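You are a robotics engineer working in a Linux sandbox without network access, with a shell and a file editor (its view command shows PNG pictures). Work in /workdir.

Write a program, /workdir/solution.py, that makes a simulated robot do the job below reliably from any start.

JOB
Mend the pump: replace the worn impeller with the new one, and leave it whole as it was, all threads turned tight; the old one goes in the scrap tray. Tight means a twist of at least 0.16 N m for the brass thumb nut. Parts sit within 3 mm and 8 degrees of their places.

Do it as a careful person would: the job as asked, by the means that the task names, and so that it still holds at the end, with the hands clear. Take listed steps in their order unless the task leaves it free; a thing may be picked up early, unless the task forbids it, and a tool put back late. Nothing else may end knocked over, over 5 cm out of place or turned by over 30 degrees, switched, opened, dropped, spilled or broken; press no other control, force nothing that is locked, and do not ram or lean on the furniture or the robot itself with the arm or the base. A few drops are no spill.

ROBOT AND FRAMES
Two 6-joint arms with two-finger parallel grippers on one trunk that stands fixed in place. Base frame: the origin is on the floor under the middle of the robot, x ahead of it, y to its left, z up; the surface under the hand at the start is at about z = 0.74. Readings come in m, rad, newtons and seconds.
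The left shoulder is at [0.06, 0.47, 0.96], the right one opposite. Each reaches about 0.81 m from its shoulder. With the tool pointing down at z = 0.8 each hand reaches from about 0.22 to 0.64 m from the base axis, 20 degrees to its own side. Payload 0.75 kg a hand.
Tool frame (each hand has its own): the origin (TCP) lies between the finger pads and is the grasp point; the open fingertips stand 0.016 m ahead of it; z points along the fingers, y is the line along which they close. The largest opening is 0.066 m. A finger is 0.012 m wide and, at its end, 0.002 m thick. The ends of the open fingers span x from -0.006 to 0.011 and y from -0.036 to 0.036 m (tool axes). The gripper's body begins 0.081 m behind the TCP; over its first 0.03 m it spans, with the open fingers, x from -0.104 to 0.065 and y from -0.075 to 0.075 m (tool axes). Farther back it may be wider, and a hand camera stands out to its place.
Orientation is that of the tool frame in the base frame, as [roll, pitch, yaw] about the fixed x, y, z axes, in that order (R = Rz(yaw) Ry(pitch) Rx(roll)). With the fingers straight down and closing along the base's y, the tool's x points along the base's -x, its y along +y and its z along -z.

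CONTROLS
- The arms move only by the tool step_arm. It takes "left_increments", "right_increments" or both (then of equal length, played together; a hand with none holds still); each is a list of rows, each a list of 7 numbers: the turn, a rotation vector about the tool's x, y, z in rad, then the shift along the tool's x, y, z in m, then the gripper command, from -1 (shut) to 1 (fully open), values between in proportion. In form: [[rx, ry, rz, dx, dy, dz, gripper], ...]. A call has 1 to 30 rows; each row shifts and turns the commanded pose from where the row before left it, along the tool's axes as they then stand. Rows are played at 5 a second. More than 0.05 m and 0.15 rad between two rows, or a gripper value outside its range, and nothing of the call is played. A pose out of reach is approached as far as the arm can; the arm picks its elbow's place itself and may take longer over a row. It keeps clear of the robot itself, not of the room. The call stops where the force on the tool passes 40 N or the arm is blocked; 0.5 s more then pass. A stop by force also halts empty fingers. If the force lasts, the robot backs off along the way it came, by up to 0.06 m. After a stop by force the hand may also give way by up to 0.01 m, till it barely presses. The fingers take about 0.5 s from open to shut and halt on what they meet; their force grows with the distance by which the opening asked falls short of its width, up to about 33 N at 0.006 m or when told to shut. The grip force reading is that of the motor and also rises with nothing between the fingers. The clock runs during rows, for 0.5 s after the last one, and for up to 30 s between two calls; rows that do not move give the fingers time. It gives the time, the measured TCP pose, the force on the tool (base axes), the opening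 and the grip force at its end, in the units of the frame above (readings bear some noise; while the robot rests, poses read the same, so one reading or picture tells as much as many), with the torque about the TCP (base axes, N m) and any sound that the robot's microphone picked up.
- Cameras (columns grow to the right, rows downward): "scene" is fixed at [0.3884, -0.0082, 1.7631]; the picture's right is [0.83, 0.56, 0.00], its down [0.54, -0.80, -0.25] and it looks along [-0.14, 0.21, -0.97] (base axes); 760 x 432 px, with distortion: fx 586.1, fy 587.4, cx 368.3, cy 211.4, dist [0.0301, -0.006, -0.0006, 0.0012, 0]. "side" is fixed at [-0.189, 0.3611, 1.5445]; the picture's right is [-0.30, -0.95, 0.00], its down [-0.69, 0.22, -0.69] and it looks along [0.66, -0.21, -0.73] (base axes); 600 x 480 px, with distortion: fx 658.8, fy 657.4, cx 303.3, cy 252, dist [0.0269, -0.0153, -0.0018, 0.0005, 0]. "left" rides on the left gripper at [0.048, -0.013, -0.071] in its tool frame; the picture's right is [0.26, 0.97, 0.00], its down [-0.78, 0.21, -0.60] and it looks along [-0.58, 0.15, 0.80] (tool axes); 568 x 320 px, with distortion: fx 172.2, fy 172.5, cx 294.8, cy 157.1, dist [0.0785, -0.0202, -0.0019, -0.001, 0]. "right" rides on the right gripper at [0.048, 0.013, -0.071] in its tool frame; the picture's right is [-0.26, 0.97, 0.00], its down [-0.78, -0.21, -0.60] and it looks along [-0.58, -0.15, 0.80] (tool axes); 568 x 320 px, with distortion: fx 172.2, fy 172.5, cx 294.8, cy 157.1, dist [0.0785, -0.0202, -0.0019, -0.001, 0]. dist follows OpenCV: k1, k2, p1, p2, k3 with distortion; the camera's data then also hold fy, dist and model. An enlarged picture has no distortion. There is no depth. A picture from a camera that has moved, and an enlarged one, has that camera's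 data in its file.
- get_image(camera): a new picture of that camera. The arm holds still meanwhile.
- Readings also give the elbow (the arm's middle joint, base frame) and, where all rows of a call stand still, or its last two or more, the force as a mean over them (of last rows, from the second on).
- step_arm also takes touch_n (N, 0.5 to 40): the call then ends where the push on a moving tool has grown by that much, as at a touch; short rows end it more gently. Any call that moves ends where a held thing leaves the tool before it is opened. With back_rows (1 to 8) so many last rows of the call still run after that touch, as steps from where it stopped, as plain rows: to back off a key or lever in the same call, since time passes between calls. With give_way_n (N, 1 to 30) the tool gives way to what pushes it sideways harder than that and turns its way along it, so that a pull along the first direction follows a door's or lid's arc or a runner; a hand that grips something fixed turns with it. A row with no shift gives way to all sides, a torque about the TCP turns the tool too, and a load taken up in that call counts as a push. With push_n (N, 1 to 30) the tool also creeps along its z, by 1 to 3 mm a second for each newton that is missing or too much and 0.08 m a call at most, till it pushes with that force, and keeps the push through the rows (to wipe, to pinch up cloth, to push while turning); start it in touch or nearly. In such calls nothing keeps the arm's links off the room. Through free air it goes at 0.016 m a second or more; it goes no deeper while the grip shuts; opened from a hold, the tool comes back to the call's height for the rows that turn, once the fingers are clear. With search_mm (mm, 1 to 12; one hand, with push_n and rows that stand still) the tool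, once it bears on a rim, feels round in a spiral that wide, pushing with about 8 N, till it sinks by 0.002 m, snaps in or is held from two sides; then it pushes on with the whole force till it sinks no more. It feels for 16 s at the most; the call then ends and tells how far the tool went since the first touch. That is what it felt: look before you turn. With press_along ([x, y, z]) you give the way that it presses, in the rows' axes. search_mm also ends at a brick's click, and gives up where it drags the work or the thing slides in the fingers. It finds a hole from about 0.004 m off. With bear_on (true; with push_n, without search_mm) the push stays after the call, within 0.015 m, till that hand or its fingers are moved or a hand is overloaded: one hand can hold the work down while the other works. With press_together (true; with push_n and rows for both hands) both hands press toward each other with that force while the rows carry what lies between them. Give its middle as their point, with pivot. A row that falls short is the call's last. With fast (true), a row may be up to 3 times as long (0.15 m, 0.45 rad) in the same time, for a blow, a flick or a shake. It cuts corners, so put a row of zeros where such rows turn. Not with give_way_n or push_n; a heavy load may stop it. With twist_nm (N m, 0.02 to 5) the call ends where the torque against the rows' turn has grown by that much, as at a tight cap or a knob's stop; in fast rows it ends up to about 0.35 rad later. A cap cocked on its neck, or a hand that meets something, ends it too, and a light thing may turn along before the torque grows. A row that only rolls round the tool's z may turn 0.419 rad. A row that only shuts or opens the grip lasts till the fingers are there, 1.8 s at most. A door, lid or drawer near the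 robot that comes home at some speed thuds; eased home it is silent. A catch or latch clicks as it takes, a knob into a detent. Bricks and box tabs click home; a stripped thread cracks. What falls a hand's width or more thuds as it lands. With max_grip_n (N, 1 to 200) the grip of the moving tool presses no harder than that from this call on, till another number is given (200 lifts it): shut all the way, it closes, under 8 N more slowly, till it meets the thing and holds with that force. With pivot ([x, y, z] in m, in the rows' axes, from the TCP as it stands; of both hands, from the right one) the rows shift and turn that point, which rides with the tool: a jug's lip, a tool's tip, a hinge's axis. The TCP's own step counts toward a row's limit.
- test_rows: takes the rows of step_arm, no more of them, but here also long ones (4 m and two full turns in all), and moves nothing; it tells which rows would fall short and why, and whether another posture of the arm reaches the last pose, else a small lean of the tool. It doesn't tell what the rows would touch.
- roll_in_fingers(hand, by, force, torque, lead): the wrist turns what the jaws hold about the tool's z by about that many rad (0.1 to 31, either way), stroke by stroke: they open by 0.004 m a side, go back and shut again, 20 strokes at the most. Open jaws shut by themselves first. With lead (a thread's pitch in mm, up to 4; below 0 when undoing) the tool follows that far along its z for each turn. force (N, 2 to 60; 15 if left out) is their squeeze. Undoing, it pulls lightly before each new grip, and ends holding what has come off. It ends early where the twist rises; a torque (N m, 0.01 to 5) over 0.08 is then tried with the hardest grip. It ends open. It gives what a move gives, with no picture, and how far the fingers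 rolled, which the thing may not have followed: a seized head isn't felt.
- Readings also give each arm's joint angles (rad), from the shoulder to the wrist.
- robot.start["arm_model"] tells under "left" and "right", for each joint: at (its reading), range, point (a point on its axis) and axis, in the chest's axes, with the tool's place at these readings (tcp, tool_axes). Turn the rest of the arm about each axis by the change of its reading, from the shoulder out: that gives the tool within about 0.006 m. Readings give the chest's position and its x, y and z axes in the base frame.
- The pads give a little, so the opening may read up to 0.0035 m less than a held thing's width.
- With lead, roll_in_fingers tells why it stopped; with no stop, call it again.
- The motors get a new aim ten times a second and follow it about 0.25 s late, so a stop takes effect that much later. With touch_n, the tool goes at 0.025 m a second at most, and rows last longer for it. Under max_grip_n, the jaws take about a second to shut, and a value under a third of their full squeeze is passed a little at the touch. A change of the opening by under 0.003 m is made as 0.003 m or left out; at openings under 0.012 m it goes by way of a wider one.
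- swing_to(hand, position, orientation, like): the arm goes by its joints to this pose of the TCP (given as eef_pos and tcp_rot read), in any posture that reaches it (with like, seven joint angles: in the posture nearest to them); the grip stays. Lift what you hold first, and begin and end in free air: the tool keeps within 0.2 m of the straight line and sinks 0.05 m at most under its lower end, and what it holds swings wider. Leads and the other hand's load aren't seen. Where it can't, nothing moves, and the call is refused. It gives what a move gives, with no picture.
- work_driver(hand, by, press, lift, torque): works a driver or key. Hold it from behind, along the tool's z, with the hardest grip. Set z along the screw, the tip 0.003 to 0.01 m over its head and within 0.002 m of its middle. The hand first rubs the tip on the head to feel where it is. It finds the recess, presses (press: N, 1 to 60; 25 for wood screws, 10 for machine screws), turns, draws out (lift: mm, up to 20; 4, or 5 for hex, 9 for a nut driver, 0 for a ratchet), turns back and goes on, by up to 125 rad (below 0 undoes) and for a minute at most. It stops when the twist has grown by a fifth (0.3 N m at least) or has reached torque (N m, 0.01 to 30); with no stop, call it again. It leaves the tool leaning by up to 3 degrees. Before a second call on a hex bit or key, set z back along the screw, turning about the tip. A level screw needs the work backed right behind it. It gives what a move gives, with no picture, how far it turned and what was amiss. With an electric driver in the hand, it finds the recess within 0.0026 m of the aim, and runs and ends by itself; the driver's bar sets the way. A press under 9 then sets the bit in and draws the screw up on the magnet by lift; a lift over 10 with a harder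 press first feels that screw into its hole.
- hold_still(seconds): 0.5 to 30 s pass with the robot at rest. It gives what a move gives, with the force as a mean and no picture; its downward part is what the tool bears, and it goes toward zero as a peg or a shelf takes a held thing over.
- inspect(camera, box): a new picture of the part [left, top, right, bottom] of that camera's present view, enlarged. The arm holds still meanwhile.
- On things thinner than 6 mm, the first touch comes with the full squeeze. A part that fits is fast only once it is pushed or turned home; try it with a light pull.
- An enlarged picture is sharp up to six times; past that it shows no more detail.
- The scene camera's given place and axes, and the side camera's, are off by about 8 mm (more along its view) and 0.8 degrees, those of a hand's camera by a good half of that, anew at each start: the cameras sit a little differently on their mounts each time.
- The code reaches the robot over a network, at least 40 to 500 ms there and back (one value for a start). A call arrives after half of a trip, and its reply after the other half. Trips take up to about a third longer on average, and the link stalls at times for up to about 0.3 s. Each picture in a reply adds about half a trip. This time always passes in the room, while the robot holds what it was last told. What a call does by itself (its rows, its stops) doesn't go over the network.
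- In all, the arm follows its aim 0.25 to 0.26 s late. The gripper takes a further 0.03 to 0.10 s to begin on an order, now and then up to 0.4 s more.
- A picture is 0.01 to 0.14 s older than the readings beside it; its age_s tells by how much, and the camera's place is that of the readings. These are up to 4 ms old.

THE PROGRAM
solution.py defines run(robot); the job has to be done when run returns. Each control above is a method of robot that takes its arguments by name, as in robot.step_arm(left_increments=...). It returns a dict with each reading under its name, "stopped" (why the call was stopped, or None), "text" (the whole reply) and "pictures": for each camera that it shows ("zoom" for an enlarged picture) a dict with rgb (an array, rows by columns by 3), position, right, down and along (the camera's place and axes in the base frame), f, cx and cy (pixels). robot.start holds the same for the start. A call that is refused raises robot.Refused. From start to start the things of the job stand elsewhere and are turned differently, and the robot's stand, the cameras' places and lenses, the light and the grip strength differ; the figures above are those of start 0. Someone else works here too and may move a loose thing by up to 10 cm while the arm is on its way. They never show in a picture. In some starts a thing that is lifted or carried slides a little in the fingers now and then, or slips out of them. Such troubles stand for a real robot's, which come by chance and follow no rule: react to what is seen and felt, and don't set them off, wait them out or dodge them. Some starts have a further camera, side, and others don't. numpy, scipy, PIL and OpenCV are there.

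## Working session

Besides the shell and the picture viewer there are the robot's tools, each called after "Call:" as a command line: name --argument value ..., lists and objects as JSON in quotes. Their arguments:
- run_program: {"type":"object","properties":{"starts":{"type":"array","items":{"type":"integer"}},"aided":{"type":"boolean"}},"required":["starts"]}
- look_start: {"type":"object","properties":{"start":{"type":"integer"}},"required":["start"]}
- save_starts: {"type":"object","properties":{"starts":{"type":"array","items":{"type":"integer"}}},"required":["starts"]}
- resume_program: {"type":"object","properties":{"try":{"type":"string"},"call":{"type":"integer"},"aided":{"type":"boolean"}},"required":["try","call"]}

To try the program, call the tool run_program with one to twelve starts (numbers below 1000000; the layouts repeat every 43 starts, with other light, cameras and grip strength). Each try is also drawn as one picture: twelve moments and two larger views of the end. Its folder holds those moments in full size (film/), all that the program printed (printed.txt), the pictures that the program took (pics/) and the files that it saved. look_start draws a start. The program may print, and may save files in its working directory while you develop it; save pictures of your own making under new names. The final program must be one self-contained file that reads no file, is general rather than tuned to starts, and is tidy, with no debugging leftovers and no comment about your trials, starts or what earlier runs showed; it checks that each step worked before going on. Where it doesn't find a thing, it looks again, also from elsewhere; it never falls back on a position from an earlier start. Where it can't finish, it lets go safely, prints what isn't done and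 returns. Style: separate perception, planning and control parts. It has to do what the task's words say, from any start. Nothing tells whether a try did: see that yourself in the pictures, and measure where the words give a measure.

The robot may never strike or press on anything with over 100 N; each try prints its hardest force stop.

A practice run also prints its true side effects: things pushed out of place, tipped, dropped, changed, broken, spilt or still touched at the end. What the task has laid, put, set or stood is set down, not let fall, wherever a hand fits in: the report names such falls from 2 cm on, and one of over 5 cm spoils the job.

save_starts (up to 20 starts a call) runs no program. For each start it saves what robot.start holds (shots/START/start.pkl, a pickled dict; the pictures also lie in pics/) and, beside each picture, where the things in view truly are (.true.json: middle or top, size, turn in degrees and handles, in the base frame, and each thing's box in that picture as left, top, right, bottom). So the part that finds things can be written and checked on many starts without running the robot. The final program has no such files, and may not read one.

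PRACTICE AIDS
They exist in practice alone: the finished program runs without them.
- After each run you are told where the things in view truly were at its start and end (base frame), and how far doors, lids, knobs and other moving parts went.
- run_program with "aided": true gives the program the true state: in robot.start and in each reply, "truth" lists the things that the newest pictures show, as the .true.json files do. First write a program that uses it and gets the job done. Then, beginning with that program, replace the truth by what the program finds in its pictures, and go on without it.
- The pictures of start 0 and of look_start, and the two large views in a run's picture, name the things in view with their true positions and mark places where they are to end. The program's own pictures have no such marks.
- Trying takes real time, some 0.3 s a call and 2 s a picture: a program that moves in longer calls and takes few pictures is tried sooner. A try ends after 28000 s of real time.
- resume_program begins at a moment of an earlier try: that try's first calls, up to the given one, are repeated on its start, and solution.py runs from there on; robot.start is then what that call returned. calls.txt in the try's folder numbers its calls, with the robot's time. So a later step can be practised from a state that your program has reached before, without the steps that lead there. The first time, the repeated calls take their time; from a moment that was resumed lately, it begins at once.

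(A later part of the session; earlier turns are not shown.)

```bash
cd /workdir; cat src/plan.py src/world.py
```

```text
from see import *
from kin import *

# ---------------------------------------------------------------------------
# Planning: grasps, parking spots, strokes and routes. A part is gripped with
# the pads parallel to its axis; the hand may lean to reach farther.
# ---------------------------------------------------------------------------

LEANS = np.arange(-30, 51, 5) * DEG
TIPPING_LEANS = np.arange(-45, 51, 5) * DEG
YAWS = np.arange(24) * 15 * DEG
RELAY_COST = 4.0
NEAREST, FARTHEST = 0.27, 0.585
PADS = pose_of(mm(3.5, 0, 10.3))
FINGER_PLAY = 11 * MM
LOOSE_RISE = 6 * MM

# direct: the part goes to its goal; else to the spot, or to any spot if that is None.
Carry = namedtuple("Carry", "cost arm grasp width direct spot")
Stroke = namedtuple("Stroke", "cost arm lean low high")


def cheapest(plans):
    return min((plan for plan in plans if plan and np.isfinite(plan.cost)), key=lambda plan: plan.cost, default=None)


def lean_cost(lean):
    return (lean / (25 * DEG)) ** 2


def tool_axes(lean, yaw):
    """Fingers down, then leaning toward the heading yaw, with the camera's side underneath."""
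    return rot_z(yaw) @ rot([0, -lean, 0]) @ np.diag([-1.0, 1.0, -1.0])


def pinch_at(point, lean, yaw):
    """The tool's pose with a point between the middles of its pads."""
    return pose_of(point, tool_axes(lean, yaw)) @ inverse(PADS)


def grasp_of(part, lean, yaw):
    """The tool's pose in the part's frame, with the fingertips ending at the grip level."""
    return pinch_at(UP * (part.grip_level + 5.5 * MM * np.cos(lean) + 4.8 * MM * abs(np.sin(lean))), lean, yaw)


@cache
def grasps_of(part):
    return np.array([[grasp_of(part, lean, yaw) for yaw in YAWS] for lean in LEANS])


def backed_off(tool, height):
    """The tool's pose moved upward between the planes of its pads."""
    return shifted(tool, height * unit(UP - tool[2, 1] * tool[:3, 1]))


def fallen_pinches(part, pose):
    """Ways to grip a fallen part, as sets of poses of the tool with a width: across a knob, or a nut by its ends."""
    heading, tilt = heading_of(pose[:3, 2]), tilt_of(pose)
    around = np.array([pinch_at((0, 0, 0), lean, yaw) for lean in np.arange(-180, 180, 5) * DEG for yaw in YAWS])
    around = pose_of(rotation=rot_z(heading) @ rot([0, tilt, 0])) @ around
    sets = [(knob, around, part.knob_width) for knob in apply(pose, part.knobs)]
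    if isinstance(part, Nut) and np.sin(tilt) > 0.93:
        ends = [pinch_at((0, 0, 0), lean, heading + side * np.pi / 2) for lean in TIPPING_LEANS for side in (-1, 1)]
        sets.append((part.middle(pose), np.array(ends), part.height))
    for point, tools, width in sets:
        tools = pose_of(point) @ tools[tools[:, 2, 2] < -np.cos(56 * DEG)]
        lowest = point[2] - np.abs(tools[:, 2, 1]) * (width + FINGER_PLAY) / 2
        tools[:, 2, 3] += np.clip(part.bottom(pose) + 10 * MM - lowest, 0, 4 * MM)
        yield tools[clearance(part.shape, inverse(pose) @ tools, width + 6 * MM, 2 * MM, daring=6 * MM) > 0], width


def stances(part, hold, width):
    """Ways to put down a part that is held like this, best first: each has a cost and the part's pose over the spot.

    If it is held too far askew to be stood up, it is left to tip upright, or else laid down; its foot is toward x.
    """
    askew = np.pi - tilt_of(hold)
    options = [(lean_cost(askew) + RELAY_COST * (askew > 45 * DEG), np.eye(4))] if askew < 53 * DEG else []
    for lean in TIPPING_LEANS:
        rotation = tool_axes(lean, 0) @ hold[:3, :3]
        tilt = tilt_of(rotation) / DEG
        costs = [(rest / 23) ** 2 + abs(tilt - rest) / 4 for rest, _ in part.rests if abs(tilt - rest) < 20]
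        if tilt < part.tipping_tilt / DEG - 10:
            costs = [RELAY_COST + (tilt / 20) ** 2]
        if costs:
            options.append((lean_cost(lean) + min(costs), part.resting(rot_z(-heading_of(-rotation[:, 2])) @ rotation)))
    points, extra = hand_points(round(width + FINGER_PLAY, 3))
    return [(cost, stance) for cost, stance in sorted(options, key=lambda option: option[0])
            if np.min(apply(stance @ inverse(hold), points)[:, 2] - extra) > 1.5 * MM]


@cache
def hand_points(opening):
    """Points on the hand in the tool's frame, and the extra room that each one needs."""
    fingers = finger_shape(opening).solids
    blades = [np.linspace(finger.corners[:4], finger.corners[4:], 10).reshape(-1, 3) for finger in fingers[::2]]
    knuckles = [finger.corners for finger in fingers[1::2]]
    boxes = [mm(*itertools.product(*sides)) for sides in (
        ((-35, 0, 35), (-75, -45, -15, 15, 45, 75), (-81, -111)), ((-113, -85, -60), (-23, 23), (-90, -140)),
        ((38, 66), (-28, 0, 28), (-62, -90)), ((-35, 35), (-35, 35), (-150, -190, -230)))]
    groups = [np.vstack(group) for group in (blades, knuckles, boxes)]
    return np.vstack(groups), np.repeat(mm(0, 4, 10), [len(group) for group in groups])


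def clearance(obstacles, tools, opening, most, load=np.zeros((0, 3)), daring=0.0):
    """For each pose of the tool, how far the hand and its load stay from the obstacles. daring cuts the extra room."""
    points, extra = hand_points(round(opening, 3))
    points, extra, gaps = np.vstack([points, load]), np.r_[np.maximum(extra - daring, 0), np.zeros(len(load))], []
    for batch in np.array_split(tools, len(tools) // 500 + 1):
        placed = points @ batch[:, :3, :3].swapaxes(1, 2) + batch[:, None, :3, 3]
        distance = obstacles.distance(placed.reshape(-1, 3), most + extra.max()).reshape(len(batch), -1)
        gaps.append(np.minimum((distance - extra).min(axis=1), most))
    return np.concatenate(gaps)


def strain(arm, tools):
    """How hard each pose of the tool is for the arm, more so where something just went wrong; infinite if too hard."""
    joints = arm.calibration.joints(tools)
    stretch = arm.chain.stretch(joints)
    cost = (np.maximum(stretch - 0.5, 0) / 0.05) ** 2 + (np.maximum(stretch - 0.55, 0) / 0.015) ** 2
    for setback in arm.setbacks:
        cost = cost + 2 * np.exp(-np.sum((joints - setback) ** 2, axis=-1) / 0.5 ** 2)
    possible = (stretch > NEAREST) & (stretch < FARTHEST) & (arm.chain.room(joints) > 0.1) & (joints[..., 4] > 0.3)
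    return np.where(possible, cost, np.inf), joints


def grip_costs(arm, tools, width, obstacles=None, spare_spin=True, daring=0.0):
    """The cost of gripping something this wide at these poses of the tool; without obstacles, a lower bound of it."""
    cost, joints = strain(arm, tools)
    if spare_spin:
        cost = np.where(np.abs(joints[..., 5]) < 2.7, cost + (joints[..., 5] / 3) ** 4, np.inf)
    possible = np.isfinite(cost)
    if obstacles is not None and possible.any():
        gap = clearance(obstacles, tools[possible], width + FINGER_PLAY, 12 * MM, daring=daring)
        cost[possible] += np.where(gap > 1.5 * MM, ((12 * MM - gap) / (8 * MM)) ** 2, np.inf)
    return cost


def can_pass(arm, joints):
    return (arm.chain.stretch(joints) < FARTHEST + 0.012) & (arm.chain.room(joints) > 0.04)


def ceiling(arm, pose):
    """The level up to which the arm can take the tool straight up from a pose."""
    rises = np.arange(1, 90) * 5 * MM
    possible = can_pass(arm, arm.calibration.joints(np.array([raised(pose, rise) for rise in rises])))
    return pose[2, 3] + np.r_[0, rises][np.argmin(np.r_[possible, False])]


def stowed(arm):
    """The pose in which an arm waits, out of the fixed cameras' way."""
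    heading = np.sign(arm.chain.shoulder[1]) * 10 * DEG
    return pose_of(arm.chain.shoulder + polar(0.22, heading, 0.1), tool_axes(0, heading))


def by_turn(first, second):
    """For each turn of a part, the sums of the costs of its grasps before and after that turn."""
    return first + np.stack([np.roll(second, -turn, axis=-1) for turn in range(len(YAWS))], axis=-3)


class Planner:
    def __init__(self, world, arms):
        self.world, self.arms = world, arms
        self.cover_spot = None

    def goal_of(self, part):
        """Where a part belongs once the pump is open, and in how many ways it may stand there."""
        world = self.world
        if part is world.worn:
            return raised(world.tray.pose, 4 * MM), len(YAWS)
        if part is world.new:
            return world.pump @ world.shaft @ part.seat, part.ways
        return raised(world.pump @ part.seat, LOOSE_RISE * isinstance(part, Nut)), part.ways

    def is_home(self, part):
        goal, _ = self.goal_of(part)
        if part is self.world.worn:
            return not part.dropped and np.all(np.abs(part.middle(inverse(goal) @ part.pose)) < mm(45, 60, 30))
        seated = self.world.on_peg(part) and part.pose[2, 3] < goal[2, 3] + 3 * MM
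        return seated and is_near(goal, part.aligned(part.pose, goal), 12 * MM, 8 * DEG)

    def obstacles(self, arm, *without):
        """The table with its things, the robot's stand and shoulders, and the other arm's waiting hand."""
        obstacles, robot = self.world.solids(*without), Shape()
        obstacles.block((-1, -1, 0), (1.5, 1, TABLE_LEVEL))
        obstacles.drum([(63 * MM, TABLE_LEVEL), (63 * MM, self.world.pump[2, 3] - 2 * MM)], self.world.pump[:2, 3])
        robot.block((-0.3, -0.65, 0), (0.18, 0.65, 0.835))
        for side in (-1, 1):
            robot.drum([(0.09, 0.835), (0.09, 1.3)], arm.chain.shoulder * [1, side, 1])
        robot.drum([(0.04, 1.03), (0.11, 1.12), (0.11, 1.35)], stowed(arm)[:3, 3] * [1, -1, 1])
        return obstacles.joined(robot, arm.calibration.stand)

    def spots(self, part):
        """Poses on the bare table where the part has room, and what each costs."""
        world = self.world
        room = np.minimum(world.room, world.solids(part).distance(world.cells + UP * 3 * MM, 0.2))
        if self.cover_spot is not None and part is not world.cover and world.on_pump(world.cover.pose):
            room = np.minimum(room, np.linalg.norm(world.cells - self.cover_spot[:3, 3], axis=1) - world.cover.radius)
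        room, away = room - part.radius, np.linalg.norm(world.cells - world.table[:3, 3], axis=1)
        cost = (np.maximum(55 * MM - room, 0) / (20 * MM)) ** 2 + np.maximum(0.12 - room, 0) / 0.05 + (away / 0.25) ** 2
        chosen = (room > 8 * MM) & (away < 0.34)
        return np.array([pose_of(cell) for cell in world.cells[chosen]]).reshape(-1, 4, 4), cost[chosen]

    def keep_room_for_cover(self):
        carry = self.carry(self.world.cover, park=True)
        self.cover_spot = carry and carry.spot

    def carry(self, part, park=False):
        """The first leg of a part's way to its goal: straight there or to a spot on the table; or None."""
        (goal, ways), grasps, width = self.goal_of(part), grasps_of(part), part.grip_width
        obstacles = {arm: self.obstacles(arm, part) for arm in self.arms}
        leaning, takes, gives, plan = lean_cost(LEANS[:, None]), {}, {}, None
        for arm in self.arms:
            takes[arm] = grip_costs(arm, part.pose @ grasps, width, obstacles[arm]) + leaning
            ends = grip_costs(arm, goal @ grasps, width, obstacles[arm])
            gives[arm] = np.tile(ends.reshape(len(LEANS), ways, -1).min(axis=1), ways)
            total = takes[arm] + gives[arm]
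            if not park:
                grasp = grasps.reshape(-1, 4, 4)[total.argmin()]
                plan = cheapest([plan, Carry(total.min(), arm, grasp, width, True, None)])
        if plan and plan.cost < RELAY_COST + 2:
            return plan

        def relay(spot, cost, obstacles):
            there = {arm: grip_costs(arm, spot @ grasps, width, obstacles.get(arm)) for arm in self.arms}
            onward = np.min([by_turn(gives[arm] + leaning, there[arm]).min(axis=(1, 2)) for arm in self.arms], axis=0)
            totals = np.array([by_turn(takes[arm], there[arm]) + onward[:, None, None] for arm in self.arms])
            arm, turn, lean, yaw = np.unravel_index(totals.argmin(), totals.shape)
            cost += totals.min() / 2 + RELAY_COST
            return Carry(cost, self.arms[arm], grasps[lean, yaw], width, False, turned(spot, YAWS[turn]))

        options = sorted(((relay(spot, cost, {}).cost, cost, spot) for spot, cost in zip(*self.spots(part))),
                         key=lambda option: option[0])
        for tried, (bound, cost, spot) in enumerate(options):
            if plan and (tried > 60 or bound > plan.cost - 0.2):
                break
            plan = cheapest([plan, relay(spot, cost, obstacles)])
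        return plan

    def righting(self, part, daring=0.0):
        """A grasp of a fallen part that tips it toward upright, or at least takes it to a better place; or None."""
        pose, plans = raised(part.pose, max(TABLE_LEVEL - part.bottom(part.pose), 0)), []
        for (tools, width), arm in itertools.product(fallen_pinches(part, pose), self.arms):
            costs = grip_costs(arm, tools, width, self.obstacles(arm, part), daring=daring)
            costs += lean_cost(np.arccos(np.clip(-tools[:, 2, 2], -1, 1))) + (tools[:, 2, 1] / 0.12) ** 2
            for grasp, cost in zip(inverse(pose) @ tools[np.isfinite(costs)], costs[np.isfinite(costs)]):
                plans += [Carry(cost + onward, arm, grasp, width, False, None)
                          for onward, _ in stances(part, inverse(grasp), width)[:1]]
        return cheapest(plans) or (None if daring else self.righting(part, 6 * MM))

    def landing(self, arm, poses, extra=0.0):
        """Of these poses for the held part, the one that the arm reaches best, or None."""
        costs = grip_costs(arm, np.asarray(poses) @ inverse(arm.hold), arm.width, self.obstacles(arm)) + extra
        return poses[costs.argmin()] if np.isfinite(costs.min()) else None

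    def any_spot(self, arm):
        """A pose on the table for the held part, or None. One that can't stand yet goes where it can be tipped."""
        spots, costs = self.spots(arm.load)
        if len(spots) == 0:
            return None
        turns = np.array([pose_of(rotation=rot_z(yaw)) for yaw in YAWS[::2]])
        spots, costs = (spots[:, None] @ turns).reshape(-1, 4, 4), np.repeat(costs, len(turns))
        for _, stance in stances(arm.load, arm.hold, arm.width):
            onward = 0.0
            if tilt_of(stance) > arm.load.tipping_tilt:
                tools = spots @ pinch_at(mm(-10, 0, 12), 40 * DEG, 0)
                onward = np.min([grip_costs(one, tools, arm.width, self.obstacles(one)) for one in self.arms], axis=0)
            pose = self.landing(arm, spots @ stance, costs + np.minimum(onward, 20))
            if pose is not None:
                return pose
        return None

    def stroke(self, nut):
        """The arm, lean and range of headings that turn a nut best, a whole number of its flats wide; or None."""
        tools, strokes = pose_of(apply(self.world.pump, nut.seat[:3, 3])) @ grasps_of(nut), []
        for arm in self.arms:
            costs = grip_costs(arm, tools, nut.grip_width, self.obstacles(arm, nut), spare_spin=False)
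            spins = arm.calibration.joints(tools)[..., 5]
            for lean, first, steps in itertools.product(np.flatnonzero(LEANS >= 0), range(len(YAWS)), range(3, 22, 3)):
                window = (first + np.arange(steps + 1)) % len(YAWS)
                if np.abs(np.diff(spins[lean, window])).max() < 1:
                    cost = costs[lean, window].max() + lean_cost(LEANS[lean]) + len(YAWS) / steps
                    strokes.append(Stroke(cost, arm, LEANS[lean], YAWS[first], YAWS[first] + steps * YAWS[1]))
        return cheapest(strokes)

    def outlooks(self, arm, target, distances, count, room):
        """Poses from which the hand's camera sees a place: the easiest first, then as unlike as can be."""
        tools = np.array([pose_of(target, tool_axes(lean, yaw)) @ pose_of([0.3 * distance, 0, -distance])
                          for distance in distances for lean in np.arange(0, 46, 9) * DEG for yaw in YAWS])
        costs, joints = strain(arm, tools)
        away = np.linalg.norm(tools[:, :3, 3] - target, axis=1)
        costs += (joints[:, 5] / 2.2) ** 4 + (1 + tools[:, 2, 2]) * 8 + (away - away.min()) / 0.03
        costs[clearance(self.obstacles(arm), tools, FULL_OPENING, room) < room] = np.inf
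        if not np.isfinite(costs.min()):
            return []
        chosen = [costs.argmin()]
        while len(chosen) < count:
            gaps = np.linalg.norm((joints[:, None] - joints[chosen]) * [3, 3, 2, 2, 2, 1], axis=2).min(axis=1)
            chosen.append(np.argmax(gaps - 0.15 * costs))
        return list(tools[chosen])

    def route(self, arm, goal, room):
        """Joint positions that rise, sweep over and come down, as low as leaves this much room; or None."""
        start, joints, obstacles = arm.pose, arm.calibration.joints, self.obstacles(arm)
        load = np.zeros((0, 3)) if arm.load is None else apply(arm.hold, arm.load.corners[::3])
        ends = [(pose, ceiling(arm, pose)) for pose in (start, goal)]
        for arch in (0, 0.15, 0.3, 0.5):
            for level in np.arange(min(start[2, 3], goal[2, 3]), 1.12, 0.015):
                up, over = [raised(pose, max(min(level, highest) - pose[2, 3], 0)) for pose, highest in ends]
                way = np.vstack([joints(up), sweep(joints(up), joints(over))])
                way += np.outer(np.sin(np.linspace(0, np.pi, len(way))), [0, -arch, 0, 0, arch, 0])
                if arch and not can_pass(arm, way[1:-1]).all():
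                    break
                tools = np.array([arm.calibration.tool(place) for place in way])
                if clearance(obstacles, tools, max(arm.opening, arm.asked_opening), room, load).min() >= room:
                    rise = arm.calibration.line(start, up) + [way[0]] if up[2, 3] > start[2, 3] else []
                    fall = [way[-1]] * 2 + arm.calibration.line(over, goal) if over[2, 3] > goal[2, 3] else []
                    return rise + list(way) + fall
        return None
from find import *

# ---------------------------------------------------------------------------
# Perception: what is known of the scene. The world frame is the base frame,
# moved by a little so that the pump stands where it was first seen.
# ---------------------------------------------------------------------------

TABLE_LEVEL = 0.74


class Thing:
    """Something loose that is the same in so many ways when turned about its z.

    Its pose is None while it is held or has never been seen; missing means that it has to be looked for.
    """

    doubt = np.array([3 * MM, 3 * MM, 0.1 * MM, 0.1 * DEG, 0.1 * DEG, 5 * DEG])

    def __init__(self, name, shape, ways):
        self.name, self.shape, self.ways = name, shape, ways
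        self.corners = np.vstack([solid.corners for solid in shape.solids])
        self.radius = np.linalg.norm(self.corners[:, :2], axis=1).max()
        self.height = self.corners[:, 2].max()
        self.repeat = 2 * np.pi / ways
        self.pose, self.missing = None, False

    def middle(self, pose):
        return apply(pose, UP * self.height / 2)

    def bottom(self, pose):
        return apply(pose, self.corners)[:, 2].min()

    def outline(self, pose, margin):
        """Points that a picture has to hold to show the thing."""
        return ball(self.middle(pose), np.hypot(self.radius, self.height / 2) + margin)

    def turnings(self, pose, step, turn):
        """The pose turned by up to so much either way, finely enough for a search on a grid with this step."""
        turn = min(turn, self.repeat / 2)
        count = int(np.ceil(turn / np.clip(2 * step / self.radius, 1 * DEG, 12 * DEG)))
        return [turned(pose, angle) for angle in np.linspace(-turn, turn, 2 * count + 1)]

    def topplings(self, pose):
        """For each way in which a light touch may leave the thing lying, the poses to try in a search."""
        return []

    def aligned(self, pose, like):
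        """Of the poses in which the thing is the same as in this one, the one that is turned most like another."""
        turn = yaw_of(inverse(pose) @ like)
        return turned(pose, turn - wrap(turn, 2 * np.pi / self.ways))


class Part(Thing):
    """A part of the pump, which slides onto a peg. Its seat and the peg's top are given in the pump's frame.

    Upright, it is gripped at its grip_level; fallen, across one of its knobs, whose axes are parallel to its own.
    From less than its tipping_tilt it falls upright, else into one of its rests: (tilt, side that is down) in degrees.
    """

    doubt = np.array([3 * MM] * 3 + [0.5 * DEG] * 2 + [5 * DEG])

    def __init__(self, name, shape, ways, seat, peg_top):
        super().__init__(name, shape, ways)
        self.seat, self.peg_top = pose_of(seat), peg_top
        self.dropped = False

    def resting(self, rotation):
        """The pose in which the part, turned like this, rests with its middle over the origin."""
        middle = rotation[:, 2] * self.height / 2
        return pose_of([-middle[0], -middle[1], -(self.corners @ rotation[2]).min()], rotation)

    def lying(self, tilt, side):
        """The poses of a rest over the origin, at all headings."""
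        rest = rot([0, tilt * DEG, 0]) @ rot_z(-side * DEG)
        headings = np.arange(0, 2 * np.pi if tilt % 180 else self.repeat, 12 * DEG)
        return [self.resting(rot_z(heading) @ rest) for heading in headings]

    def tumbles(self):
        """Poses over the origin in which a fall may leave the part: in a rest, or leaning on something."""
        leaning = [self.resting(rot(polar(ring * 13 * DEG, heading)) @ rot_z(yaw_of(self.pose)))
                   for ring in range(1, 7) for heading in np.linspace(0, 2 * np.pi, 6 * ring, endpoint=False)]
        return leaning + [pose for rest in self.rests for pose in self.lying(*rest)]


class Cover(Part):
    grip_level, grip_width = 40 * MM, 31.5 * MM
    knobs, knob_width = [stud + UP * EAR_HEIGHT / 2 for stud in STUDS], 20 * MM
    tipping_tilt, rests = 50 * DEG, [(125, side) for side in range(10, 360, 20)] + [(180, 0)]

    def __init__(self):
        super().__init__("cover", COVER, 1, (0, 0, 0), STUD_HEIGHT)


class Impeller(Part):
    grip_level, grip_width = 17 * MM, 17.6 * MM
    knobs, knob_width = [UP * 3 * MM], 54.8 * MM
    tipping_tilt, rests = 60 * DEG, [(136, 0), (180, 0)]

    def __init__(self, name):
        super().__init__(name, IMPELLER, 4, UP * SHOULDER_HEIGHT, SHAFT_HEIGHT)
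        self.repeat = 45 * DEG

    def aligned(self, pose, like):
        return super().aligned(pose, like) if tilt_of(pose) < self.tipping_tilt else spun_like(pose, like)


class Nut(Part):
    grip_level, grip_width = 22 * MM, 21.6 * MM
    knobs, knob_width = [UP * 27 * MM], grip_width
    tipping_tilt, rests = 15 * DEG, [(90, 0), (78, 0), (180, 0)]

    def __init__(self, name, stud):
        super().__init__(name, NUT, 24, stud + UP * EAR_HEIGHT, STUD_HEIGHT)
        self.turns_on_stud = 6.6

    def topplings(self, pose):
        spot = [*self.middle(pose)[:2], self.bottom(pose)]
        return [[shifted(lying, spot) for lying in self.lying(*rest)] for rest in [(0, 0)] + self.rests]

    def aligned(self, pose, like):
        return spun_like(pose, like)


class World:
    def __init__(self):
        self.nuts = [Nut(f"{place} nut", stud) for place, stud in zip(("far", "left", "right"), STUDS)]
        self.cover, self.worn, self.new = Cover(), Impeller("worn impeller"), Impeller("new impeller")
        self.tray, self.leaflet = Thing("scrap tray", TRAY, 2), Thing("leaflet", LEAFLET, 1)
        self.things = self.nuts + [self.cover, self.worn, self.new, self.tray, self.leaflet]
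        self.shaft = np.eye(4)
        self.cells = self.room = None
        self.place_pump([0.38, 0], 0)

    def place_pump(self, place, yaw):
        """Take it that the assembled pump stands here."""
        self.table = pose_of([*place, TABLE_LEVEL], rot_z(yaw))
        self.pump = raised(self.table, FLANGE_HEIGHT)
        for part in self.nuts + [self.cover, self.worn]:
            part.pose = self.pump @ part.seat

    def on_pump(self, pose):
        if pose is None:
            return False
        place = apply(inverse(self.pump), pose[:3, 3])
        return length(place[:2]) < 85 * MM and place[2] > -25 * MM

    def on_peg(self, part):
        return stands(part.pose) and length(apply(inverse(self.pump @ part.seat), part.pose[:3, 3])[:2]) < 5 * MM

    def solids(self, *without):
        """All that stands on the table, as one shape in the world frame."""
        solids = Shape()
        for shape, pose in ((BODY, self.pump), (SEAT, self.pump), (SHAFT, self.pump @ self.shaft)):
            solids = solids.joined(shape, pose, edges=False)
        for thing in self.things:
            if thing.pose is not None and thing not in without:
                solids = solids.joined(thing.shape, thing.pose, edges=False)
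        return solids

    def landmark(self):
        """The pump as it now looks, in its own frame."""
        landmark = BODY.joined(SEAT).joined(SHAFT, self.shaft)
        for thing in self.things:
            if self.on_pump(thing.pose):
                landmark = landmark.joined(thing.shape, inverse(self.pump) @ thing.pose, thing.shape is not IMPELLER)
        return landmark
```

```bash
cd /workdir; cat src/see.py src/arm.py src/find.py
```

```text
from world import *

# ---------------------------------------------------------------------------
# Perception: cameras, and what is found and measured with them. A camera is
# anything whose look(points) gives a view that is enlarged to these points.
# ---------------------------------------------------------------------------

TILTED_DOUBT = np.array([2 * MM] * 3 + [4 * DEG] * 3)
PUMP_DOUBT = np.array([1.5 * MM] * 3 + [0.4 * DEG] * 3)
MOUNT_DOUBT = np.array([6 * MM] * 3 + [0.6 * DEG] * 3)
GOOD_SUPPORT = 0.45
SURE_SUPPORT = 0.55
TRAY_REDNESS = 15


def take_view(robot, camera, lens, points=None):
    """A new picture; with points, enlarged to the part of the lens's view that holds them."""
    if points is None:
        reply = robot.get_image(camera=camera)
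    else:
        size = np.array([lens.width, lens.height])
        pixels = np.clip(lens.project(points), 0, size)
        low, high = pixels.min(axis=0), pixels.max(axis=0)
        span = size * np.clip(((high - low) / size).max(), 1 / 6, 1)
        corner = np.clip((low + high - span) / 2, 0, size - span)
        reply = robot.inspect(camera=camera, box=[int(edge) for edge in np.r_[corner, corner + span]])
    return View(next(iter(reply["pictures"].values())), lens.pose)


class FixedCamera:
    def __init__(self, robot, name):
        self.robot, self.name = robot, name
        self.lens = View(robot.start["pictures"][name])
        self.correction = np.eye(4)

    def look(self, points=None):
        self.lens.pose = self.correction @ self.lens.given_pose
        view = take_view(self.robot, self.name, self.lens, points)
        view.pose = self.correction @ view.given_pose
        return view


def search_step(reach):
    return max(reach / 12, 1.5 * MM)


def best(fits, least=0.0):
    """The fit with the most merit, or None if none has this much."""
    return max((fit for fit in fits if fit and fit.merit > least), key=lambda fit: fit.merit, default=None)


def fit_near(view, shape, guesses, doubt, reach=0.0, axes=LEVEL):
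    """A shape's fit, after a search along some axes round the guesses; None where the picture doesn't bear it out."""
    step, guess = search_step(reach), guesses[0]
    if reach > 0:
        guess = search(view, shape, guesses, grid(reach, step, axes), step)[0]
    fit = fit_shape([view], shape, guess, doubt, np.clip(1.7 * step / pixel_size(view, guess[:3, 3]), 6, 20))
    return fit if fit.support > GOOD_SUPPORT and fit.count > 40 else None


def fit_mount(views, openings, given):
    """The camera's pose in the tool's frame, from its views of the fingers at these openings; or None."""
    for view in views:
        view.pose, view.blinds = np.eye(4), []
    shapes = [finger_shape(opening) for opening in openings]
    guesses = [shifted(inverse(given), shift * [1, 1, 2]) for shift in grid(12 * MM, 4 * MM, SPACE)]
    fit = best((fit_shape(views, shapes, guess, MOUNT_DOUBT, 24) for guess in guesses), SURE_SUPPORT)
    return fit and inverse(fit.pose)


def find_pump(camera, world, reach):
    """Where a fixed camera sees the assembled pump, within reach of where it is believed to be; or None."""
    pump, step = world.landmark(), 8 * MM
    guesses = [turned(world.pump, turn) for turn in np.arange(-90, 91, 15) * DEG]
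    for guess in search(camera.look(), pump, guesses, grid(reach, step), step, keep=3):
        view = camera.look(ball(guess[:3, 3] - UP * 0.02, 0.11))
        finer = [turned(guess, turn) for turn in np.arange(-12, 13, 3) * DEG]
        fit = fit_near(view, pump, finer, [8 * MM] * 3 + [1 * DEG] * 2 + [3 * DEG], 0.012)
        if fit and fit.support > SURE_SUPPORT:
            return fit.pose
    return None


def measure(camera, world, thing, guess, reach=0.0, turn=0.0, axes=LEVEL):
    """The fit of a thing that rests within reach of the guess and is turned by so much at most, or None."""
    view = camera.look(thing.outline(guess, reach + 8 * MM))
    view.blinds.append((world.solids(thing), np.eye(4), 0))
    lies = [thing.turnings(guess, search_step(reach), turn) if reach > 0 else [guess]]
    if reach > 0 and not world.on_pump(guess):
        lies += thing.topplings(guess)
    fit = best(fit_near(view, thing.shape, lie, thing.doubt if tilt_of(lie[0]) < DEG else TILTED_DOUBT, reach, axes)
               for lie in lies)
    if fit and thing.shape is IMPELLER and turn > thing.repeat / 2:
        # The vanes repeat twice as often as the square bore does.
        other = fit_near(view, IMPELLER, [turned(fit.pose, thing.repeat)], thing.doubt)
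        if other and other.support_of("bore") > fit.support_of("bore"):
            return other
    return fit


def measure_pump(camera, world):
    """The pump's pose as this camera sees it from where it is now, or None."""
    fit = fit_near(camera.look(ball(world.pump[:3, 3], 0.07)), world.landmark(), [world.pump], PUMP_DOUBT)
    return fit and fit.pose


def measure_shaft(camera, world):
    """How the bare shaft stands in the pump's frame, or None."""
    pump = measure_pump(camera, world)
    if pump is None:
        return None
    view = camera.look(ball(pump[:3, 3] + UP * SHAFT_HEIGHT / 2, 0.02))
    doubt = [0.5 * MM] * 3 + [0.3 * DEG] * 2 + [5 * DEG]
    fit = best(fit_near(view, SHAFT, [turned(pump, turn)], doubt) for turn in np.arange(-45, 45, 10) * DEG)
    return fit and pose_of(rotation=rot_z(yaw_of(inverse(pump) @ fit.pose)))


def measure_hold(arm, world):
    """The pose, in the tool's frame, of the part that the arm holds, or None. It may have slid or turned there."""
    part, reach = arm.load, 9 * MM
    view = arm.look(part.outline(arm.pose @ arm.hold, 8 * MM))
    view.blinds = view.blinds[:1] + [(world.solids(), np.eye(4), -2 * MM)]
    guess, pads = view.tool @ arm.hold, view.tool[:3, [0, 2]].T
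    turnings = part.turnings(guess, search_step(reach), 15 * DEG)
    fit = best([fit_near(view, part.shape, [guess], TILTED_DOUBT),
                fit_near(view, part.shape, turnings, TILTED_DOUBT, reach, pads)])
    return fit and inverse(view.tool) @ part.aligned(fit.pose, guess)


def seek(camera, world, thing, around, reach):
    """Search round a place on the table or the pump, and check each candidate in an enlarged view; a fit or None."""
    start, solids = pose_of(around, world.table[:3, :3]), world.solids(thing)
    step = np.clip(thing.radius / 12, 3 * MM, 12 * MM)
    heights = mm(0, 12, 24, 36) if world.on_pump(start) else [0.0]
    shifts = np.vstack([grid(reach, step) + UP * height for height in heights])
    middles = apply(start, UP * 0.6 * thing.height) + shifts
    view = camera.look(middles if reach < 0.2 else None)
    view.blinds.append((solids, np.eye(4), 0))
    if thing is world.tray:
        allowed = view.pick(view.smooth, middles + mm(42, 0, 0))[:, 1] > TRAY_REDNESS
    else:
        allowed = (solids.distance(middles, 0.01) > 0.002) & (view.shows(middles) | (thing is world.leaflet))
    guesses, keep, turn = thing.turnings(start, step, 40 * DEG if thing is world.leaflet else np.pi), 3, 8 * DEG
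    if isinstance(thing, Part):
        turn = np.pi
        if thing.pose is not None:
            guesses, keep = guesses + [shifted(pose, around) for pose in thing.tumbles()], 6
    return best((measure(camera, world, thing, guess, 3 * step, turn)
                 for guess in search(view, thing.shape, guesses, shifts[allowed], step, keep)), SURE_SUPPORT)


def map_table(view, centre):
    """Cells of the table's plane, and for each how far the bare table reaches around it."""
    cell = 4 * MM
    steps = np.arange(-110, 111) * cell
    cells = centre + np.stack(np.meshgrid(steps, steps, [0]), axis=-1).reshape(-1, 3)
    shades = np.log(cv2.GaussianBlur(view.rgb.astype(np.float32), (0, 0), 1.2) + 4)
    shades = view.pick(shades, cells).reshape(len(steps), len(steps), 3)
    tint = shades - shades.mean(axis=2, keepdims=True)
    contrast = cv2.morphologyEx(shades.mean(axis=2), cv2.MORPH_GRADIENT, np.ones((3, 3)))
    plain = (contrast < 0.09) & view.shows(cells).reshape(contrast.shape)
    beside_pump = np.abs(np.hypot(*np.meshgrid(steps, steps)) - 0.135) < 0.025
    plain &= np.linalg.norm(tint - np.median(tint[beside_pump & plain], axis=0), axis=2) < 0.07
    plain = cv2.morphologyEx(plain.astype(np.uint8), cv2.MORPH_OPEN, np.ones((3, 3)))
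    patches = cv2.connectedComponents(plain, connectivity=4)[1]
    shares = np.bincount(patches[beside_pump & (plain > 0)])
    bare = np.isin(patches, np.flatnonzero(shares > 0.1 * shares.sum())).astype(np.uint8)
    room = (cv2.distanceTransform(np.pad(bare, 1), cv2.DIST_L2, 5)[1:-1, 1:-1] + 2 * bare) * cell
    return cells.reshape(tint.shape)[::4, ::4].reshape(-1, 3), room[::4, ::4].ravel()
from plan import *

# ---------------------------------------------------------------------------
# Control: one arm with its gripper and camera
# ---------------------------------------------------------------------------

FIRM_GRIP = 60


class Mishap(Exception):
    """A step went wrong in a way that another attempt may put right."""


class Impasse(Exception):
    """The job can't be finished."""


class Arm:
    """Poses are true poses of the tool; joints are as the motors report them, aim as they are commanded.

    load is the part in the fingers, hold its pose in the tool's frame, width what the fingers are made ready for.
    """

    def __init__(self, robot, side):
        self.robot, self.side = robot, side
        self.chain = Chain(robot.start, side)
        self.read(robot.start)
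        self.lens = View(robot.start["pictures"][side])
        self.read_mount = inverse(self.chain.forward(self.joints)) @ self.lens.given_pose
        self.calibration = Calibration(self.chain, self.read_mount)
        self.aim = self.resting_aim()
        self.asked_opening = FULL_OPENING
        self.load = self.hold = None
        self.width = FULL_OPENING - FINGER_PLAY
        self.setbacks, self.pairs = [], []

    def read(self, reply):
        angles = reply[self.side + "_tcp_rot"]
        pose = pose_of(reply[self.side + "_eef_pos"], Rotation.from_euler("xyz", angles).as_matrix())
        self.joints = self.chain.inverse(pose)
        self.opening = reply[self.side + "_grip_width"]
        self.upthrust = reply[self.side + "_ft_force"][2]
        self.twist = -pose[:3, 2] @ reply[self.side + "_torque"]
        self.reply = reply

    @property
    def pose(self):
        return self.calibration.tool(self.joints)

    def friction(self, joints):
        """How far each joint's aim must lead before the joint moves: (downward, upward)."""
        reach = length(self.chain.forward(joints)[:2, 3] - self.chain.shoulder[:2])
        half = np.array([3.1, 8 + 24 * reach, 6.3, 2.2, 3.6, 2.2]) * 1e-3
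        sag = np.array([0, -35 * reach, -3, 0, 0, 0]) * 1e-3
        return sag - half, sag + half

    def resting_aim(self):
        return self.joints + np.mean(self.friction(self.joints), axis=0)

    def play(self, aims, **options):
        """Send aims for the joints as rows. A stop ends the series, and its reason is returned."""
        steps = []
        for before, after in zip([self.aim] + list(aims), aims):
            twist = twist_between(self.chain.forward(before), self.chain.forward(after))
            count = int(max(length(twist[:3]) / 0.045, length(twist[3:]) / 0.145)) + 1
            poses = [self.chain.forward(before + (after - before) * k / count) for k in range(count + 1)]
            steps += [inverse(first) @ second for first, second in zip(poses, poses[1:])]
        grip = float(np.clip(2 * self.asked_opening / FULL_OPENING - 1, -1, 1))
        rows = [[*map(float, rot_vector(step[:3, :3])), *map(float, step[:3, 3]), grip] for step in steps]
        for batch in np.array_split(rows, (len(rows) + 29) // 30):
            self.read(self.robot.step_arm(**{self.side + "_increments": batch.tolist()}, **options))
            stopped = self.reply["stopped"] or ("out of reach" in self.reply["text"] and "the arm fell short")
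            if stopped:
                self.aim = self.resting_aim()
                return stopped
        self.aim = np.array(aims[-1])
        return None

    def follow(self, path, free=True, **options):
        """Go through a list of joint positions, leading each joint by its friction; free: touching nothing."""
        start, before, lead, aims = self.joints, self.joints, self.aim - self.joints, []
        heading = np.zeros(6)
        for joints in path:
            low, high = self.friction(joints)
            step = joints - before
            heading = np.where(np.abs(step) > 1e-4, np.sign(step), heading)
            lead = np.where(heading > 0, np.maximum(high, lead), np.where(heading < 0, np.minimum(low, lead), lead))
            aims.append(joints + lead)
            before = joints
        stopped = self.play(aims + aims[-1:] * 2, **options)
        if free and not stopped:
            sliding = heading * (self.joints - (path[-3] if len(path) > 2 else start)) > 3e-3
            self.aim += 0.6 * sliding * (self.joints + np.where(heading > 0, high, low) - self.aim)
        return stopped

    def go(self, path, free=True):
        """Follow a path that must not end in a stop or with the load gone."""
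        stopped = self.follow(path, free)
        if self.load is not None and not self.grips():
            raise Mishap(f"the {self.load.name} left the fingers")
        if stopped:
            raise Mishap(stopped)

    def move(self, pose, step=0.02, free=True):
        self.go(self.calibration.line(self.pose, pose, step), free)

    def arc(self, start, centre, angle, rise=0.0):
        """Joint positions that swing the tool from a pose round an upright axis."""
        shares, offset = np.linspace(0, 1, int(abs(angle) / 0.135) + 2)[1:], shifted(start, -centre)
        return [self.calibration.joints(pose_of(centre + UP * rise * share, rot_z(angle * share)) @ offset)
                for share in shares]

    def settle(self, pose, tolerance=0.5 * MM, height=1.0 * MM):
        """Friction makes the joints land a little off: nudge the fewest of them until the tool is there."""
        scale = np.array([tolerance, tolerance, height, 0.7 * DEG, 0.7 * DEG, 0.7 * DEG])
        for attempt in range(25):
            miss = twist_between(self.pose, pose) / scale
            if max(length(miss[:2]), abs(miss[2]), length(miss[3:5]), abs(miss[5])) < 1 + max(attempt - 12, 0) / 8:
                break
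            effect = np.column_stack([twist_between(self.pose, self.calibration.tool(self.joints + 1e-5 * joint))
                                      for joint in np.eye(6)]) / 1e-5 / scale[:, None]
            plans = []
            for chosen in list(itertools.product((0, 1), repeat=6))[1:]:
                change = np.linalg.lstsq(effect * chosen, miss, rcond=None)[0] * chosen
                scatter = np.sum((effect * chosen * 1.2e-3) ** 2)
                plans.append((np.sum((effect @ change - miss) ** 2) + scatter, chosen, change))
            self.go([self.joints + min(plans)[2]])
        self.relax()

    def relax(self):
        """Aim where the joints are, so that they neither creep nor press."""
        self.play([self.resting_aim()] * 2)

    def open(self, opening):
        self.asked_opening = opening
        self.play([self.aim] * 2)

    def make_ready(self, width):
        self.width = width
        self.open(width + FINGER_PLAY)

    def shut(self):
        self.asked_opening = 0.0
        self.play([self.aim] * 2, max_grip_n=FIRM_GRIP)

    def grips(self):
        return abs(self.opening - self.width) < 3.5 * MM

    def take(self, part, pinched):
        """Count a part as held; the pads have centred this point of it between them."""
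        self.load, self.hold, part.pose = part, inverse(self.pose) @ part.pose, None
        self.hold[1, 3] -= apply(self.hold, pinched)[1]

    def let_go(self):
        if self.load is not None:
            self.load.pose, self.load = levelled(self.pose @ self.hold, 15 * DEG), None
        self.make_ready(self.width)

    def look(self, points=None):
        """A picture of the hand's camera, enlarged to the given points of the world."""
        self.lens.pose = self.calibration.camera(self.joints)
        view = take_view(self.robot, self.side, self.lens, points)
        view.joints = self.joints_in(view)
        view.tool = self.calibration.tool(view.joints)
        view.pose = view.tool @ self.calibration.mount
        view.blinds = [(finger_shape(self.opening), view.tool, 1.2 * MM)]
        if self.load is not None:
            view.blinds.append((self.load.shape, view.tool @ self.hold, 1.2 * MM))
        return view

    def joints_in(self, view):
        """The joints at the moment of a picture. Its given place differs from the readings by two fixed shifts."""
        read, given = self.chain.forward(self.joints), view.given_pose @ inverse(self.read_mount)
        self.pairs.append((np.c_[read[:3, :3], np.eye(3)], given[:3, 3] - read[:3, 3]))
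        terms, gaps = map(np.concatenate, zip(*self.pairs))
        shifts = np.linalg.solve(terms.T @ terms + 0.01 * np.eye(6), terms.T @ gaps)
        return self.chain.inverse(shifted(given, -self.pairs[-1][0] @ shifts))
from parts import *

# ---------------------------------------------------------------------------
# Perception: finding a shape whose place is only roughly known
# ---------------------------------------------------------------------------

SPACE = np.eye(3)
LEVEL, PLUMB = SPACE[:2], SPACE[2:]


class EdgeMap:
    """For each of eight directions, how near each pixel lies to an edge that faces that way."""

    WAYS = 8

    def __init__(self, view, slack):
        self.view = view
        across = cv2.Sobel(view.smooth, cv2.CV_32F, 1, 0, scale=1 / 8)
        downward = cv2.Sobel(view.smooth, cv2.CV_32F, 0, 1, scale=1 / 8)
        xx, xy, yy = [(a * b).sum(axis=2) for a, b in ((across, across), (across, downward), (downward, downward))]
        facing = 0.5 * np.arctan2(2 * xy, xx - yy)
        slope = np.sqrt(xx + yy) / (0.5 + np.minimum(view.smooth[..., 0], 60) / 100)
        strength = slope ** 3 / (slope ** 3 + 1.3 ** 3)
        size = 2 * int(round(slack)) + 1
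        layers = []
        for way in range(self.WAYS):
            layer = strength * np.cos(facing - np.pi * way / self.WAYS) ** 8
            layer = cv2.dilate(layer.astype(np.float32), cv2.getStructuringElement(cv2.MORPH_ELLIPSE, (size, size)))
            layers.append(cv2.GaussianBlur(layer, (0, 0), 0.4 + slack / 2))
        layers = np.array(layers)
        self.layers = layers - 0.5 * np.roll(layers, self.WAYS // 2, axis=0)

    def scores(self, shape, pose, shifts, near, count=160):
        """How well the shape's edges are met with the shape at this pose plus each of the shifts."""
        view = self.view
        eye = apply(inverse(pose), view.pose[:3, 3])
        points, tangents, _ = shape.edges_from(eye)
        seen = ~shape.hides(eye, points)
        points, tangents = apply(pose, points[seen]), tangents[seen] @ pose[:3, :3].T
        if near:
            seen = view.shows(points)
            points, tangents = points[seen], tangents[seen]
        along = view.project(points + 1e-4 * tangents) - view.project(points)
        ways = np.rint(np.arctan2(along[:, 0], -along[:, 1]) / np.pi * self.WAYS).astype(int) % self.WAYS
        chosen = np.unique(np.linspace(0, len(points) - 1, min(count, len(points))).astype(int))
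        total = np.zeros(len(shifts))
        for point, way in zip(points[chosen], ways[chosen]):
            pixels = view.project(point + shifts)
            inside = view.inside(pixels)
            columns, rows = np.rint(pixels[inside]).astype(int).T
            total[inside] += self.layers[way, rows, columns]
        return total / max(len(chosen), 1)


def grid(reach, step, axes=LEVEL):
    """Shifts along some axes, a step apart and no longer than reach."""
    steps = np.array(list(itertools.product(np.arange(-reach, reach + step / 2, step), repeat=len(axes))))
    return steps[np.linalg.norm(steps, axis=1) <= reach + 1e-9] @ axes


def pixel_size(view, point):
    return max(apply(inverse(view.pose), point)[2], 0.05) / view.focal[0]


def search(view, shape, guesses, shifts, step, keep=1):
    """The best places for a shape, best first: any of the guessed poses, moved by shifts that lie a step apart."""
    if len(shifts) == 0:
        return []
    edges = EdgeMap(view, 0.5 * step / pixel_size(view, guesses[0][:3, 3]))
    scores = np.array([edges.scores(shape, guess, shifts, near=np.abs(shifts).max() < 0.05) for guess in guesses])
    axes, found = np.array(guesses)[:, :3, 2], []
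    while len(found) < keep and scores.max() > -1:
        guess, at = np.unravel_index(scores.argmax(), scores.shape)
        found.append(shifted(guesses[guess], shifts[at]))
        scores[np.ix_(axes @ axes[guess] > np.cos(25 * DEG), np.linalg.norm(shifts - shifts[at], axis=1) < 25 * MM)] = -1
    return found
```

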